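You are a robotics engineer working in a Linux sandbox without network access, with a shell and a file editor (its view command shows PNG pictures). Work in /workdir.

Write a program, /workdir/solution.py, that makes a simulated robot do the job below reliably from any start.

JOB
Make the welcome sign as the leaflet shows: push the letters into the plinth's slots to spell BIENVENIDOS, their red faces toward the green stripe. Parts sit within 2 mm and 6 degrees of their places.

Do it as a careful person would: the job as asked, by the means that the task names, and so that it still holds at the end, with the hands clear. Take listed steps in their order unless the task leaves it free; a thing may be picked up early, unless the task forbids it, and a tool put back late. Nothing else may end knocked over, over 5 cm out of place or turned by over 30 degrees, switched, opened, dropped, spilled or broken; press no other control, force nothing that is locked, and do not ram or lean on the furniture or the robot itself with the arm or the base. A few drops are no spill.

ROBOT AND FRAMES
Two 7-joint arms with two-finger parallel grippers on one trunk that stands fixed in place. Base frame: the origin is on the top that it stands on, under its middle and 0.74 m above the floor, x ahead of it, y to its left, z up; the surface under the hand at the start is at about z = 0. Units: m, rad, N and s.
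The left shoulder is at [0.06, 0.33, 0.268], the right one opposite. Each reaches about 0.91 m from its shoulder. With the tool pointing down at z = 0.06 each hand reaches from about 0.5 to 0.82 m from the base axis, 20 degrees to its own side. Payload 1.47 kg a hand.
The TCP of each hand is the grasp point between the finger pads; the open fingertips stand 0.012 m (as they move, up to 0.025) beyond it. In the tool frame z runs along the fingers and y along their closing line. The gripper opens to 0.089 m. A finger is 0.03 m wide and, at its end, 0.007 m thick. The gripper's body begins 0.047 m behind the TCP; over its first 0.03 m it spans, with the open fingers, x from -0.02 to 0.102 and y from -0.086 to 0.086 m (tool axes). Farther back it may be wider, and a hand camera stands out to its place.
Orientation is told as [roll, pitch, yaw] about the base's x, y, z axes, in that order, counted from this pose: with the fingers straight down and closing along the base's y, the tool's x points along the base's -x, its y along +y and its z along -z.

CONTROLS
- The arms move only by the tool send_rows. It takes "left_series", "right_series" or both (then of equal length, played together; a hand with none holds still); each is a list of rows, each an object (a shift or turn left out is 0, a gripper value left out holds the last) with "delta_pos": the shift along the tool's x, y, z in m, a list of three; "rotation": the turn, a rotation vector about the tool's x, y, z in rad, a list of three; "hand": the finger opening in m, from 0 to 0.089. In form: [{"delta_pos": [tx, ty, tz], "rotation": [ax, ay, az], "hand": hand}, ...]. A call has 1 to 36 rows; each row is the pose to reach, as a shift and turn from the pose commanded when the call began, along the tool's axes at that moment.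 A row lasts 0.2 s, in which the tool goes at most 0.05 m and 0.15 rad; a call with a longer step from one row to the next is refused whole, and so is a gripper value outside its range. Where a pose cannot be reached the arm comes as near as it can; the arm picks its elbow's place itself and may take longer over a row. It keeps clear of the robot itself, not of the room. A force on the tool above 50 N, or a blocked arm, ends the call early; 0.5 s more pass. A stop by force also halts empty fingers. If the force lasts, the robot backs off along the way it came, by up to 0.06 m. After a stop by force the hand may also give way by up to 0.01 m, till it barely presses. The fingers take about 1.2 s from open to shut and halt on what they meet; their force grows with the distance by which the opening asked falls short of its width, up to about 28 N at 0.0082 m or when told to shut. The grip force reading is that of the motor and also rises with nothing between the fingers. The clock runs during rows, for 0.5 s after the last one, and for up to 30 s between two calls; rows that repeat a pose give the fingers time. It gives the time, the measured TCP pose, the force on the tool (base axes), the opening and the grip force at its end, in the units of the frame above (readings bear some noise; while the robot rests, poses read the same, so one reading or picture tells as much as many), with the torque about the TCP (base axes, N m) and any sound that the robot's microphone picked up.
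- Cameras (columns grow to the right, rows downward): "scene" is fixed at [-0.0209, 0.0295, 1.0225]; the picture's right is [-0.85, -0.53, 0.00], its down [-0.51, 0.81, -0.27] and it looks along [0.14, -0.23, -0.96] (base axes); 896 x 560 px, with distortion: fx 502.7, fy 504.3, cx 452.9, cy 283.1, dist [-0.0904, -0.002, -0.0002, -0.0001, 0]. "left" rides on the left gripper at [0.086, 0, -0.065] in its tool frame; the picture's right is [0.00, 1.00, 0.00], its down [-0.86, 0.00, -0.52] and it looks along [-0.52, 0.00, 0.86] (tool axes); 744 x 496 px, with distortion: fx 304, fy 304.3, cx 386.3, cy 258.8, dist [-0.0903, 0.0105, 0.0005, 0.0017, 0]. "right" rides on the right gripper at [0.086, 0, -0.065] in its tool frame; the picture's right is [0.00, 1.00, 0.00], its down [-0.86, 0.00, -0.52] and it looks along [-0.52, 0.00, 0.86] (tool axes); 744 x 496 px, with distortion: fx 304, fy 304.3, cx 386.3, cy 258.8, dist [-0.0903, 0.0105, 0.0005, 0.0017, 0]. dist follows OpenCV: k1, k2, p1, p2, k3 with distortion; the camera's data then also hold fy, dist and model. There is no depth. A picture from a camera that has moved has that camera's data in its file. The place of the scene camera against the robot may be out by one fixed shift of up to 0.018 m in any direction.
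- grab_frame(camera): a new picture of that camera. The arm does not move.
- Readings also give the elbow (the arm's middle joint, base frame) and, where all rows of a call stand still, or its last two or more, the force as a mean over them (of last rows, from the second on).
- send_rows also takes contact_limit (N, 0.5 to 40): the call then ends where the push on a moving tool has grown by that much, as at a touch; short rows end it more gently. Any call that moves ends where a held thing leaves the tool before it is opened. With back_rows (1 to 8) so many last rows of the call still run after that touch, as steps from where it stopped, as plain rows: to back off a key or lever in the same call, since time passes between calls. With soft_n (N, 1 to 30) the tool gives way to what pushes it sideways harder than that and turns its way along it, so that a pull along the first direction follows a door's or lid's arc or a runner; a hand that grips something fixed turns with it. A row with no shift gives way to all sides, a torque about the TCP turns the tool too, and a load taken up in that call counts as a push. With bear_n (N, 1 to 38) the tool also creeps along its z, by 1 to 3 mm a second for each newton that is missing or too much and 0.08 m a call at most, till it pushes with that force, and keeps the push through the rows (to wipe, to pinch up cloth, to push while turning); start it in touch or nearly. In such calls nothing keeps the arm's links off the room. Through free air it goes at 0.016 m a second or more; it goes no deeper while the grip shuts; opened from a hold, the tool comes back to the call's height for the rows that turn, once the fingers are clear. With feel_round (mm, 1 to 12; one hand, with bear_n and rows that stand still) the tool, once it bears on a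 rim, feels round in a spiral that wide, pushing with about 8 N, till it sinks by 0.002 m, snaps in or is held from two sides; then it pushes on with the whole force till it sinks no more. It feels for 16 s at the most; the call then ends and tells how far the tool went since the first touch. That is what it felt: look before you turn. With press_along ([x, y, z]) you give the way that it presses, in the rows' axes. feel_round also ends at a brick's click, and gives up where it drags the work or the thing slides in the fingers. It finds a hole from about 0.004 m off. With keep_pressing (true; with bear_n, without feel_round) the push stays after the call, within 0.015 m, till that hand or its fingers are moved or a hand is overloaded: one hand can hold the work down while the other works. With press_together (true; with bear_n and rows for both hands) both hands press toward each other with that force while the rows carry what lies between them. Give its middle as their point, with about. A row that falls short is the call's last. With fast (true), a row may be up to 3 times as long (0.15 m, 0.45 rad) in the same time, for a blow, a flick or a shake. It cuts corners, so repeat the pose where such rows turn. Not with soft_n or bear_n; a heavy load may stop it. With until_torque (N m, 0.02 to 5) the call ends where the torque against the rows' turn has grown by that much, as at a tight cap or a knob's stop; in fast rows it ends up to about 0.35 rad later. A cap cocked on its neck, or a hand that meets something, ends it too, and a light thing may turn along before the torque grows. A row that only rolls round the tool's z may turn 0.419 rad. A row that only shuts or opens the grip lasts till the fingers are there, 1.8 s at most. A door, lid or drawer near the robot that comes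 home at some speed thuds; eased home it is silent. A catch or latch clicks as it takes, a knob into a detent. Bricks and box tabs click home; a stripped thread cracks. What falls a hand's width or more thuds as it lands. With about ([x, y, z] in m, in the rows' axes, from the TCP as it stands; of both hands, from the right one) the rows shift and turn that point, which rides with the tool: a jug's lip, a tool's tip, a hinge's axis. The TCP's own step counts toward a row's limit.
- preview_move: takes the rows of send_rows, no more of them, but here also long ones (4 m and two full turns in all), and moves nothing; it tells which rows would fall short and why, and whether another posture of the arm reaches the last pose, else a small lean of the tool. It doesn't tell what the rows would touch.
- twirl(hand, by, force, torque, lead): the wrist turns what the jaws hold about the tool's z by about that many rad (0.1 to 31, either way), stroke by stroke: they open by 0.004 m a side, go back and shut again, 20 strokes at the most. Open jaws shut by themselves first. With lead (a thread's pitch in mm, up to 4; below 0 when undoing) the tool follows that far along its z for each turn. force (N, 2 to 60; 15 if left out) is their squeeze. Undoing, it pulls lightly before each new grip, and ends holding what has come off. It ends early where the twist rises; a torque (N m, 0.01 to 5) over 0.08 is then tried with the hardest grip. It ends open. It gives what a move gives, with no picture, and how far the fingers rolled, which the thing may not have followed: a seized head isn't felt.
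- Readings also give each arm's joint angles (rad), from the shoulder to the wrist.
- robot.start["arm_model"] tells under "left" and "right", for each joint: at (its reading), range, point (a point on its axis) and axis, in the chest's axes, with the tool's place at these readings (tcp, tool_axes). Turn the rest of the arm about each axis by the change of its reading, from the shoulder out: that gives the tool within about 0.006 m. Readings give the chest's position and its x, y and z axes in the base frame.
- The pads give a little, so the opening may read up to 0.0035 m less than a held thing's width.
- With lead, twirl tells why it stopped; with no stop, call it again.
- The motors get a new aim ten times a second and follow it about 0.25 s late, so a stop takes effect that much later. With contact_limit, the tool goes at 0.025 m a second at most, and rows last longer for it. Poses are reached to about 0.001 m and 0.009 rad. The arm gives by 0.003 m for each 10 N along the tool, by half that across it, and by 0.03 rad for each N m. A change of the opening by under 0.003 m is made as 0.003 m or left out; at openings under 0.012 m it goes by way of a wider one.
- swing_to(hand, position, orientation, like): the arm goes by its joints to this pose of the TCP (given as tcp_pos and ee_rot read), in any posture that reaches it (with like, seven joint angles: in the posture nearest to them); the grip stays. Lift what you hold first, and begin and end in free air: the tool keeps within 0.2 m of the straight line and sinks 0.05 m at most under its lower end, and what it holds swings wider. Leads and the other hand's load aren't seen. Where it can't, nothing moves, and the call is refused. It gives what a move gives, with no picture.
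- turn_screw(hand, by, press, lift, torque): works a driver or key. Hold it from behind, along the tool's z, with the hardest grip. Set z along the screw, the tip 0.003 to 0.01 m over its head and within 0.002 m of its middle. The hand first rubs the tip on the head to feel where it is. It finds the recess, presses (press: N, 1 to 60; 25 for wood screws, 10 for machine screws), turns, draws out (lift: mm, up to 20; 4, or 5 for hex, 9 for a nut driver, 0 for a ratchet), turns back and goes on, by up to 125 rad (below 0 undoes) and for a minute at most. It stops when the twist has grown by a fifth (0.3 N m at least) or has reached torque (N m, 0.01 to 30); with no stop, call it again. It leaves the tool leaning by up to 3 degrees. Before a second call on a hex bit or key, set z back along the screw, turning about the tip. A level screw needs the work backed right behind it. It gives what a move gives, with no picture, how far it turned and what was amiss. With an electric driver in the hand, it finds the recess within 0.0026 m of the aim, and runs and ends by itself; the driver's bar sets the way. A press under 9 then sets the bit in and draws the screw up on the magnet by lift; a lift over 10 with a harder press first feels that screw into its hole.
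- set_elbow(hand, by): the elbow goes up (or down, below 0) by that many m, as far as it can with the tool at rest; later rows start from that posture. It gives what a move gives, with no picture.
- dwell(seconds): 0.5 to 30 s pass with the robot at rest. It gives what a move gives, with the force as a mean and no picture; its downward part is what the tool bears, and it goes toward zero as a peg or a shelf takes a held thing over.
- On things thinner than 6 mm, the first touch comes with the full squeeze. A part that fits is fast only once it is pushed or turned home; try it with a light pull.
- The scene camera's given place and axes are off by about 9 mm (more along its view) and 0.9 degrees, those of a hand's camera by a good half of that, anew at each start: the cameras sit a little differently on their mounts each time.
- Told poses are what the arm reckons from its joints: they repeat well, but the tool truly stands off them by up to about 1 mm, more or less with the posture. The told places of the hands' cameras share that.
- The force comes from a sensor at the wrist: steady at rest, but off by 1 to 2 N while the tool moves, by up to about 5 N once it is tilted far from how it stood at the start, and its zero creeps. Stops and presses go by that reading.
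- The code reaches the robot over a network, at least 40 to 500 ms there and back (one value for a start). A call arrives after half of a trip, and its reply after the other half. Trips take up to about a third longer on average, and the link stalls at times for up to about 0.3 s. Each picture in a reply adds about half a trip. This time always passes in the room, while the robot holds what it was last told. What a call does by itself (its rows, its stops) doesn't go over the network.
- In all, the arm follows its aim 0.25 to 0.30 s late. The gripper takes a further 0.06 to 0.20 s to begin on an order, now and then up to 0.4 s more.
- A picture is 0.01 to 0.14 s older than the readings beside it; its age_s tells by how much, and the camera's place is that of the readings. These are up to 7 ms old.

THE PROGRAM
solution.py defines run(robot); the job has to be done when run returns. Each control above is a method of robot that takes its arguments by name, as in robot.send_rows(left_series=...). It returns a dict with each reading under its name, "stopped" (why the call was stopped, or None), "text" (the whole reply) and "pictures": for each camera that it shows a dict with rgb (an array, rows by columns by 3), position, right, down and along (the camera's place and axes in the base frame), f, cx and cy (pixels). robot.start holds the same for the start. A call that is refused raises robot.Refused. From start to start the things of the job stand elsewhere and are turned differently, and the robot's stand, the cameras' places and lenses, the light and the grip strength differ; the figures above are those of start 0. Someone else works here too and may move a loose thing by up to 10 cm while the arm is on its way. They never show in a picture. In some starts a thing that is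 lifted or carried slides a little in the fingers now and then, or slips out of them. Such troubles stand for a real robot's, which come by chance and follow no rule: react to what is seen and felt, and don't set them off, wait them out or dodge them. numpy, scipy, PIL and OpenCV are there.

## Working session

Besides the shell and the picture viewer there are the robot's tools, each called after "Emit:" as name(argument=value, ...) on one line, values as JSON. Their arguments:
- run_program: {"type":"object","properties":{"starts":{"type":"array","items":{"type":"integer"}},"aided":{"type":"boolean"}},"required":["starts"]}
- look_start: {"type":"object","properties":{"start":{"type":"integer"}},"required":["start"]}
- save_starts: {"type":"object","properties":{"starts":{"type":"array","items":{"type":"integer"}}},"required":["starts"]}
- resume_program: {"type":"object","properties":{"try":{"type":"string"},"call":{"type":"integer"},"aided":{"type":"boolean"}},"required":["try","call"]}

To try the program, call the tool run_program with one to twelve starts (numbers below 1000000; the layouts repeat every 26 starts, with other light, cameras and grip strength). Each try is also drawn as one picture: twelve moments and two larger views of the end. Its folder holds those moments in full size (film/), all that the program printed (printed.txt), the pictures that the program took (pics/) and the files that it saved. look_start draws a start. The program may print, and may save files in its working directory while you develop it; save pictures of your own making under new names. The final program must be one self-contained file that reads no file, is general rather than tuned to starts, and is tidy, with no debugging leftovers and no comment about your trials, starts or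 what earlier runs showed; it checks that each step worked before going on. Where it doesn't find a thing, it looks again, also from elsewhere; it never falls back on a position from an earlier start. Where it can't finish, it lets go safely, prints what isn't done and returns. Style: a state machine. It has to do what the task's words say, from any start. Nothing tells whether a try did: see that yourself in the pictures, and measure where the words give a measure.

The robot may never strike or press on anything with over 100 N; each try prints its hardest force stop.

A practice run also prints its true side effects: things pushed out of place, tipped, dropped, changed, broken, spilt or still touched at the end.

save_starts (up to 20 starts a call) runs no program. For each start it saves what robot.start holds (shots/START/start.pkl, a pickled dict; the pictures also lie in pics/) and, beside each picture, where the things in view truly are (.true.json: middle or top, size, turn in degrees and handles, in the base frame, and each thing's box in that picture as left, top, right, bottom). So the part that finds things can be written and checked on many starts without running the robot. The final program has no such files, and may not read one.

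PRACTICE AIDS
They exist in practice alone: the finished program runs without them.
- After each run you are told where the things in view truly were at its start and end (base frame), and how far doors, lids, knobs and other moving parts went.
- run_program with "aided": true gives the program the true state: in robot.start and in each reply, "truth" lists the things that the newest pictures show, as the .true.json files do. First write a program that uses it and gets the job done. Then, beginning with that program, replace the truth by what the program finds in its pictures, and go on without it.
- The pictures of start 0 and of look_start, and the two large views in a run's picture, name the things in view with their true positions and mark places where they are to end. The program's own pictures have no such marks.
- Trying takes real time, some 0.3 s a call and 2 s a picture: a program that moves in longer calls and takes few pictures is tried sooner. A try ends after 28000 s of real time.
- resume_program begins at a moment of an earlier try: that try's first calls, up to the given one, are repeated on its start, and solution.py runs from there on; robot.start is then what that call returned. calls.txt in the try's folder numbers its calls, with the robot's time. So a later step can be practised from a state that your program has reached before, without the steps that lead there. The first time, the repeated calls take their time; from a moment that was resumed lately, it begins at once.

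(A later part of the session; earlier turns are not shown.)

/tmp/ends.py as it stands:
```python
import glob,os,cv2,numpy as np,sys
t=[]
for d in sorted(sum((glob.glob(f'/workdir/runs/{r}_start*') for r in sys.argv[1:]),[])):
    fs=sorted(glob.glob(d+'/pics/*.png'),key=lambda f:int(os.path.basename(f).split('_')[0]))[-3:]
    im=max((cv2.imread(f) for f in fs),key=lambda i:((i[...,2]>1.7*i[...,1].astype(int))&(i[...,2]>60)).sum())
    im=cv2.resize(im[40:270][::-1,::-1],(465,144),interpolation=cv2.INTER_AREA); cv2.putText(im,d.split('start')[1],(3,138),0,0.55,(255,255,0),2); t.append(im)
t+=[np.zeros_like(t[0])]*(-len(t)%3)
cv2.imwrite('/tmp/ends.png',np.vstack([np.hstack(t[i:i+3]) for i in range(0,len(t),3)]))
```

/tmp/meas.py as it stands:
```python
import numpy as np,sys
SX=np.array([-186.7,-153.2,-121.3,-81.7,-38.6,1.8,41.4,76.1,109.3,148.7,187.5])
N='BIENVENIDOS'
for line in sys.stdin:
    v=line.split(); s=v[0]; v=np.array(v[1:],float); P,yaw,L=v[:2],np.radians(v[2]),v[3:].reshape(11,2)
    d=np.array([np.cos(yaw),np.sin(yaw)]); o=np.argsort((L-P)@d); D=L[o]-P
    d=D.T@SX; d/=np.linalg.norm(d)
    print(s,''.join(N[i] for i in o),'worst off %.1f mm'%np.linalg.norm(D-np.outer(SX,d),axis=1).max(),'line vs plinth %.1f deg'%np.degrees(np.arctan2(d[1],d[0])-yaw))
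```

View /tmp/a282.png

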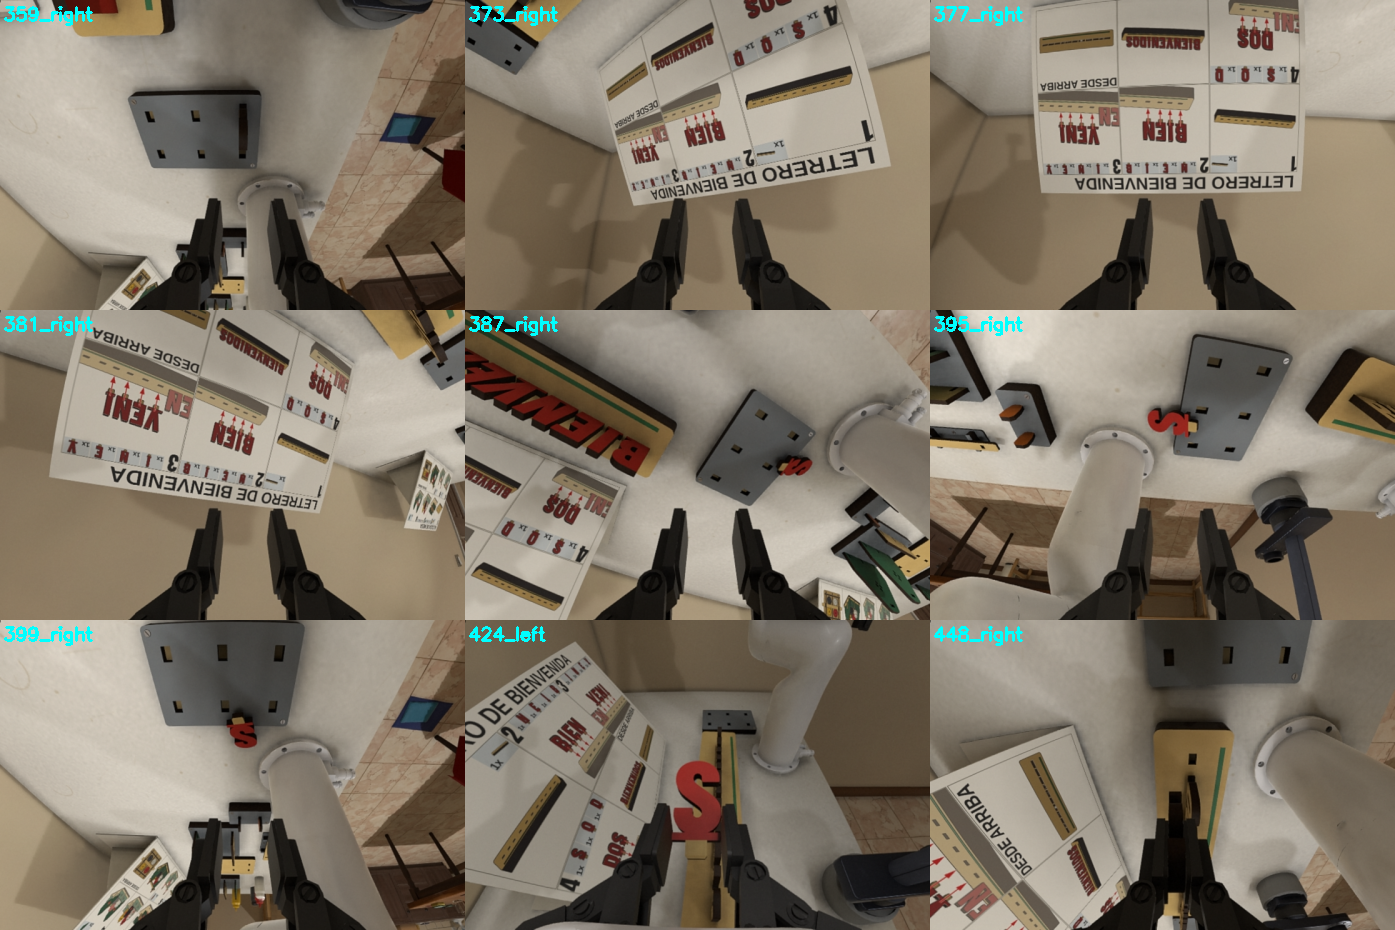

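View /tmp/a280.png

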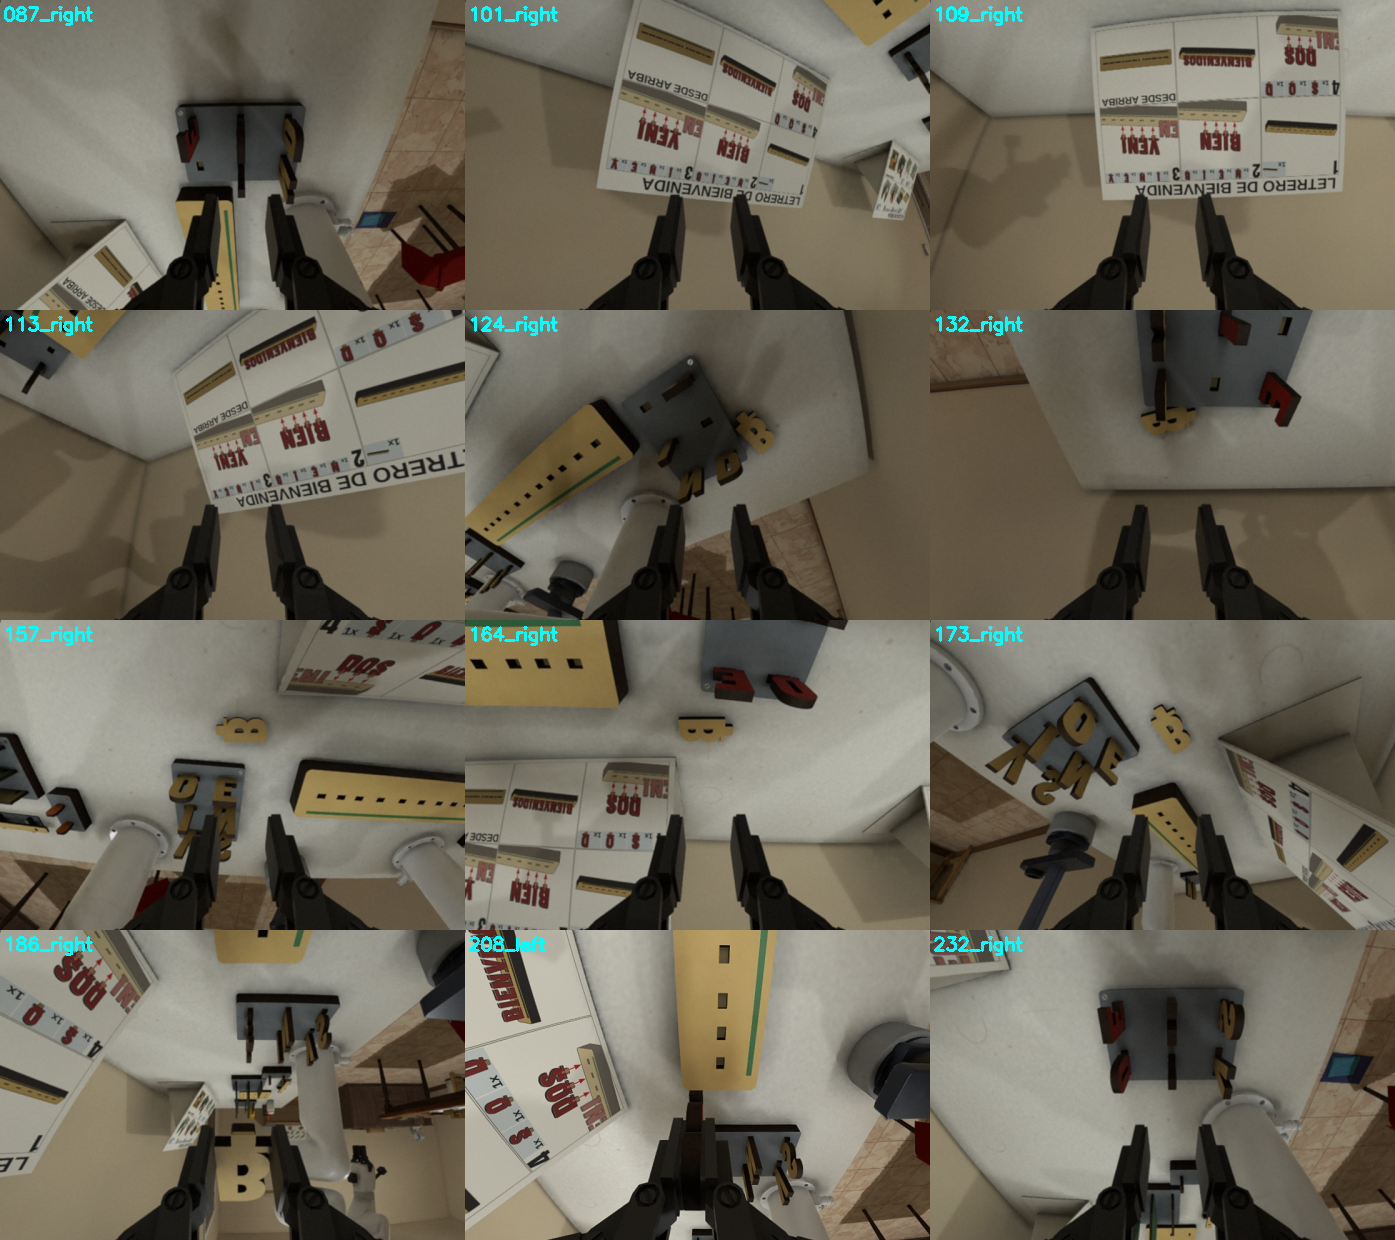

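Emit:
run_program(starts=[285])

```text
start 285: the program ran to its end; ended at 608 s after 329 calls; force stops 0; side effects: none; picture: runs/047_start285/film.png
truly, at the start (base frame, m): sign plinth middle [0.255, -0.112, 0.019], turned -77.0 degrees; red letter b middle [0.175, -0.52, 0.043], turned -90.0 degrees; red letter i middle [0.175, 0.21, 0.043], turned -90.0 degrees; red letter e middle [0.235, 0.15, 0.043], turned -90.0 degrees; red letter n middle [0.115, -0.46, 0.043], turned -90.0 degrees; red letter v middle [0.115, 0.21, 0.043], turned -90.0 degrees; red letter e middle [0.235, -0.52, 0.043], turned -90.0 degrees; red letter n middle [0.175, 0.15, 0.043], turned -90.0 degrees; red letter i middle [0.175, -0.46, 0.043], turned -90.0 degrees; red letter d middle [0.115, -0.52, 0.043], turned -90.0 degrees; red letter o middle [0.235, 0.21, 0.043], turned -90.0 degrees; red letter s middle [0.115, 0.15, 0.043], turned -90.0 degrees; leaflet middle [0.5, -0.138, 0.133], turned -86.0 degrees
truly, at the end (base frame, m): sign plinth middle [0.255, -0.112, 0.019], turned -77.0 degrees; red letter b middle [0.213, 0.07, 0.063], turned -77.0 degrees; red letter i middle [0.22, 0.037, 0.063], turned -77.0 degrees; red letter e middle [0.227, 0.006, 0.063], turned -77.0 degrees; red letter n middle [0.264, -0.153, 0.063], turned -77.0 degrees; red letter v middle [0.246, -0.075, 0.063], turned -77.0 degrees; red letter e middle [0.255, -0.114, 0.063], turned -77.0 degrees; red letter n middle [0.236, -0.032, 0.063], turned -77.0 degrees; red letter i middle [0.272, -0.186, 0.063], turned -77.0 degrees; red letter d middle [0.28, -0.218, 0.063], turned -77.0 degrees; red letter o middle [0.289, -0.257, 0.063], turned -77.0 degrees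; red letter s middle [0.297, -0.295, 0.063], turned -77.0 degrees; handle bar middle [0.075, 0.62, 0.018], turned -90.0 degrees
The sign is done.
```

```bash
cd /workdir && cat runs/044_start196/printed.txt runs/044_start227/printed.txt; for d in runs/04[4567]_start*; do echo $d pics $(ls $d/pics/*.png | wc -l) calls $(wc -l < $d/calls.txt); done
echo "285 255 -112 -77 213 70 220 37 227 6 264 -153 246 -75 255 -114 236 -32 272 -186 280 -218 289 -257 297 -295" | python3 /tmp/meas.py
python3 - <<'EOF'
import cv2,numpy as np,glob,os
def mont(d,lo,out,cols=8,w=200):
    fs=sorted(glob.glob(d+'/pics/*.png'),key=lambda f:int(os.path.basename(f).split('_')[0]))[lo:]
    t=[]
    for f in fs:
        im=cv2.resize(cv2.imread(f),(w,w*2//3),interpolation=cv2.INTER_AREA)
        cv2.putText(im,os.path.basename(f)[:5],(3,14),0,0.45,(255,255,0),1); t.append(im)
    t+=[np.zeros_like(t[0])]*(-len(t)%cols)
    cv2.imwrite(out,np.vstack([np.hstack(t[i:i+cols]) for i in range(0,len(t),cols)]))
mont('runs/045_start193',13,'/tmp/b193.png')
mont('runs/044_start227',13,'/tmp/b227.png')
mont('runs/044_start196',10,'/tmp/b196.png')
mont('runs/046_start280',33,'/tmp/b280.png')
EOF
python3 /tmp/ends.py 047
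```

```text
The plinth is not where it was.
The sign is done.
INSERT: the right hand was stopped short
The sign is done.
runs/044_start186 pics 50 calls 368
runs/044_start188 pics 50 calls 333
runs/044_start190 pics 50 calls 392
runs/044_start191 pics 50 calls 336
runs/044_start194 pics 50 calls 332
runs/044_start196 pics 53 calls 369
runs/044_start198 pics 50 calls 331
runs/044_start206 pics 50 calls 345
runs/044_start208 pics 50 calls 339
runs/044_start210 pics 50 calls 349
runs/044_start226 pics 50 calls 373
runs/044_start227 pics 52 calls 361
runs/045_start193 pics 58 calls 376
runs/045_start219 pics 50 calls 353
runs/046_start261 pics 50 calls 333
runs/046_start263 pics 50 calls 352
runs/046_start265 pics 50 calls 331
runs/046_start267 pics 50 calls 333
runs/046_start270 pics 50 calls 361
runs/046_start273 pics 50 calls 345
runs/046_start275 pics 50 calls 370
runs/046_start277 pics 50 calls 344
runs/046_start280 pics 69 calls 478
runs/046_start281 pics 50 calls 340
runs/046_start282 pics 58 calls 413
runs/046_start283 pics 50 calls 333
runs/047_start285 pics 50 calls 329
285 BIENVENIDOS worst off 0.8 mm line vs plinth 0.1 deg
```

View /tmp/b193.png

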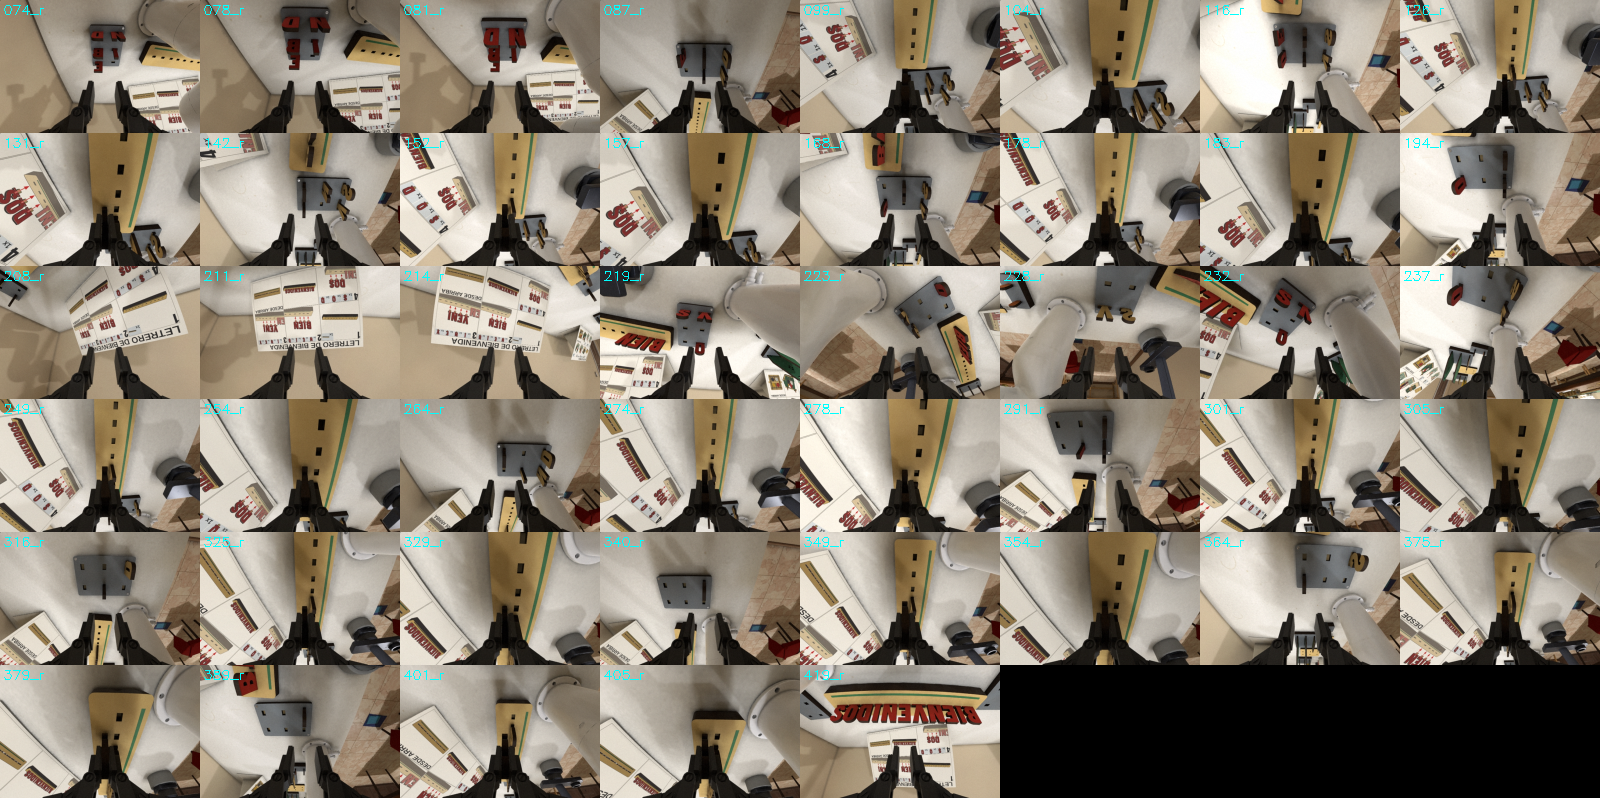

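View /tmp/b227.png

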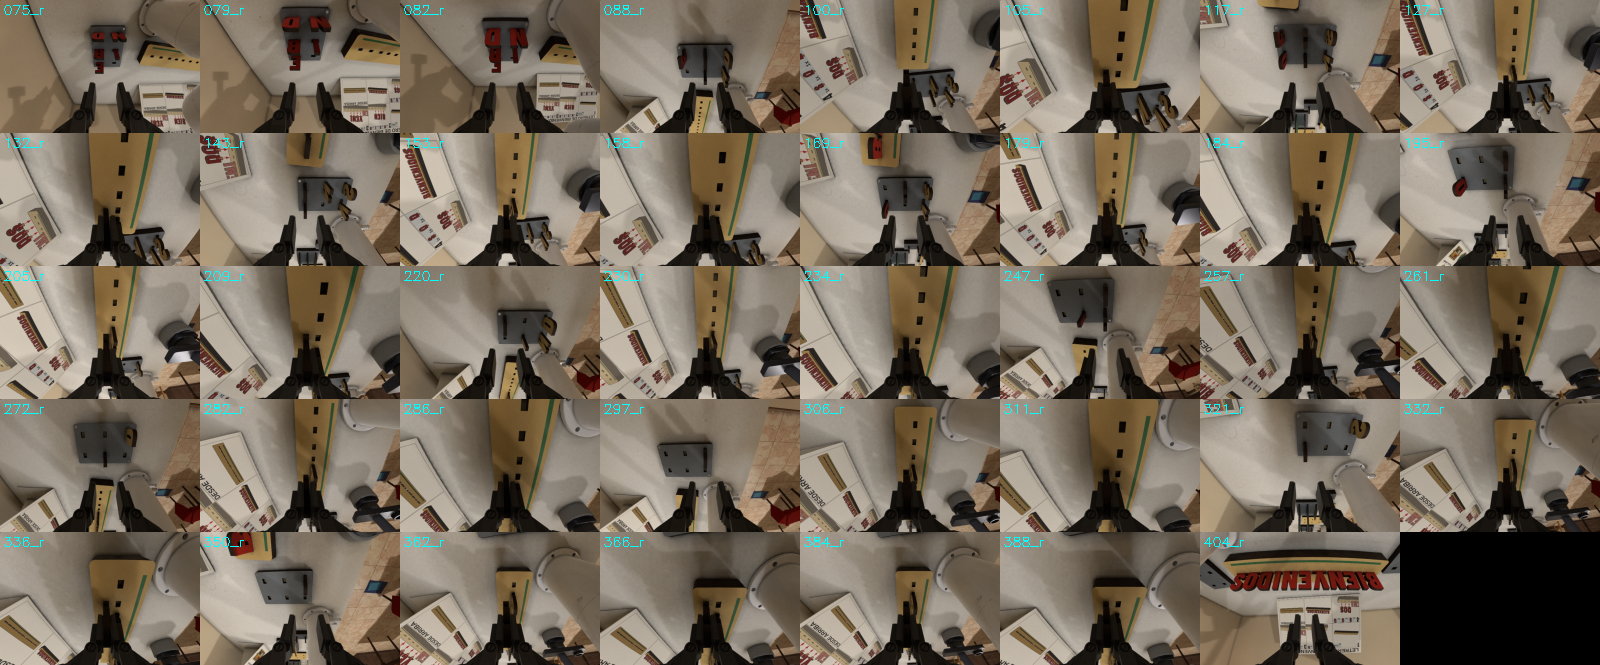

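View /tmp/b196.png

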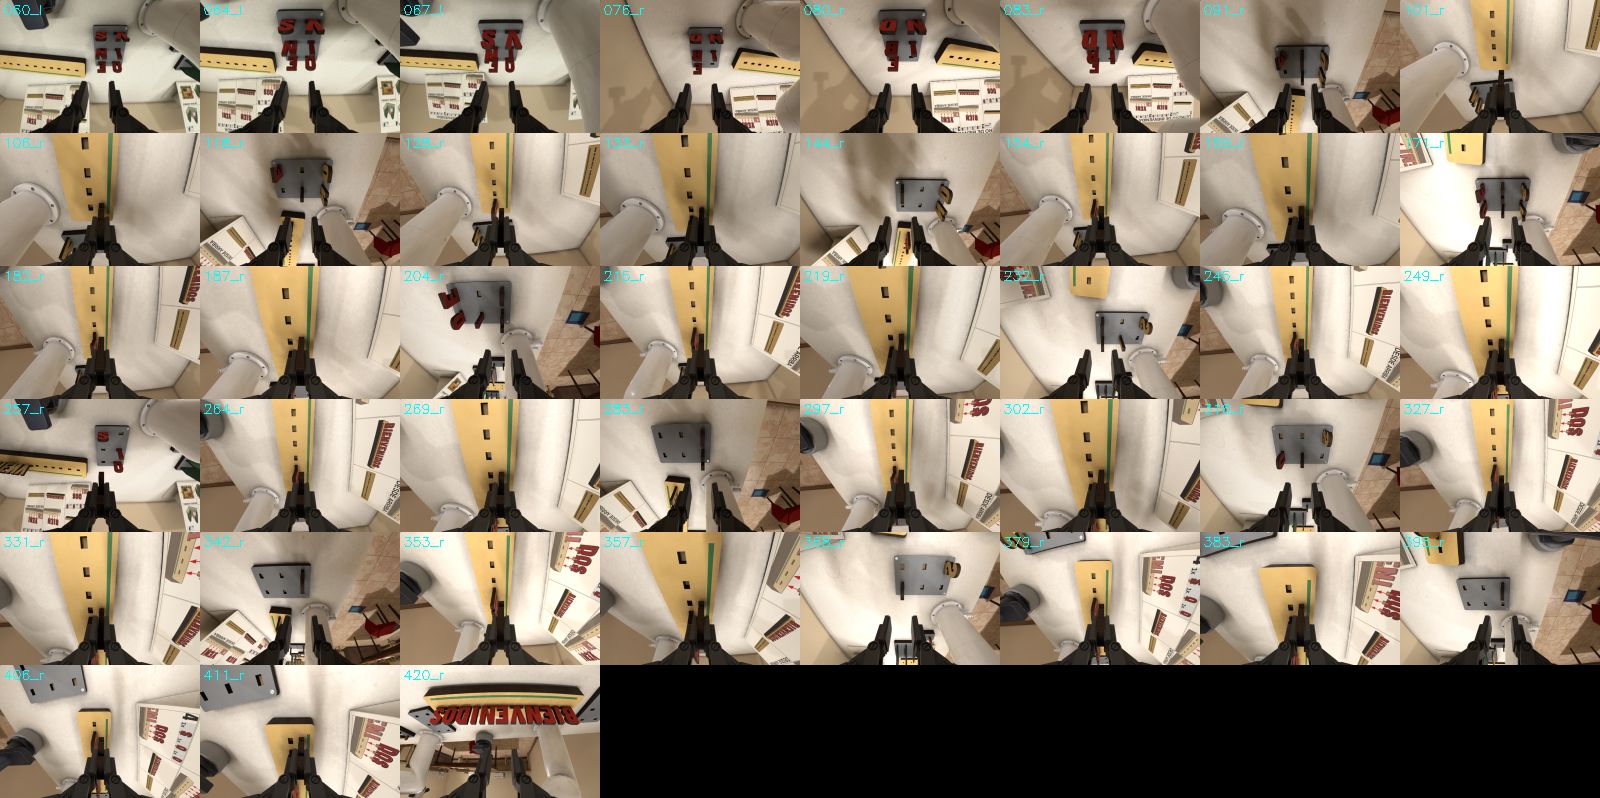

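View /tmp/b280.png

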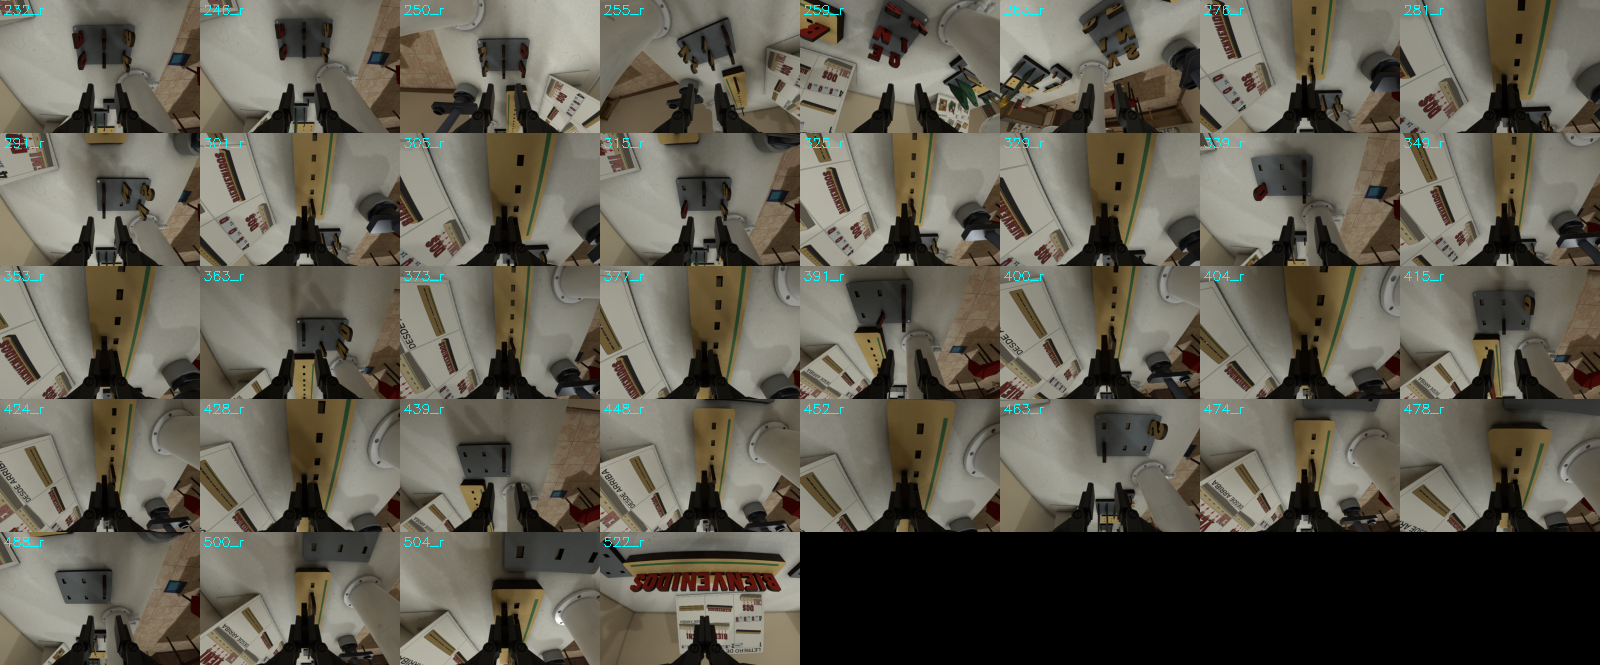

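View /tmp/ends.png

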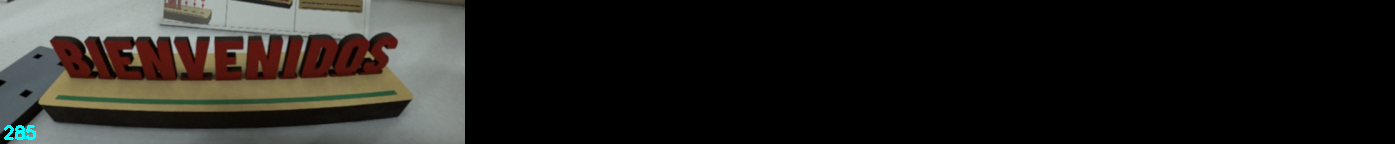

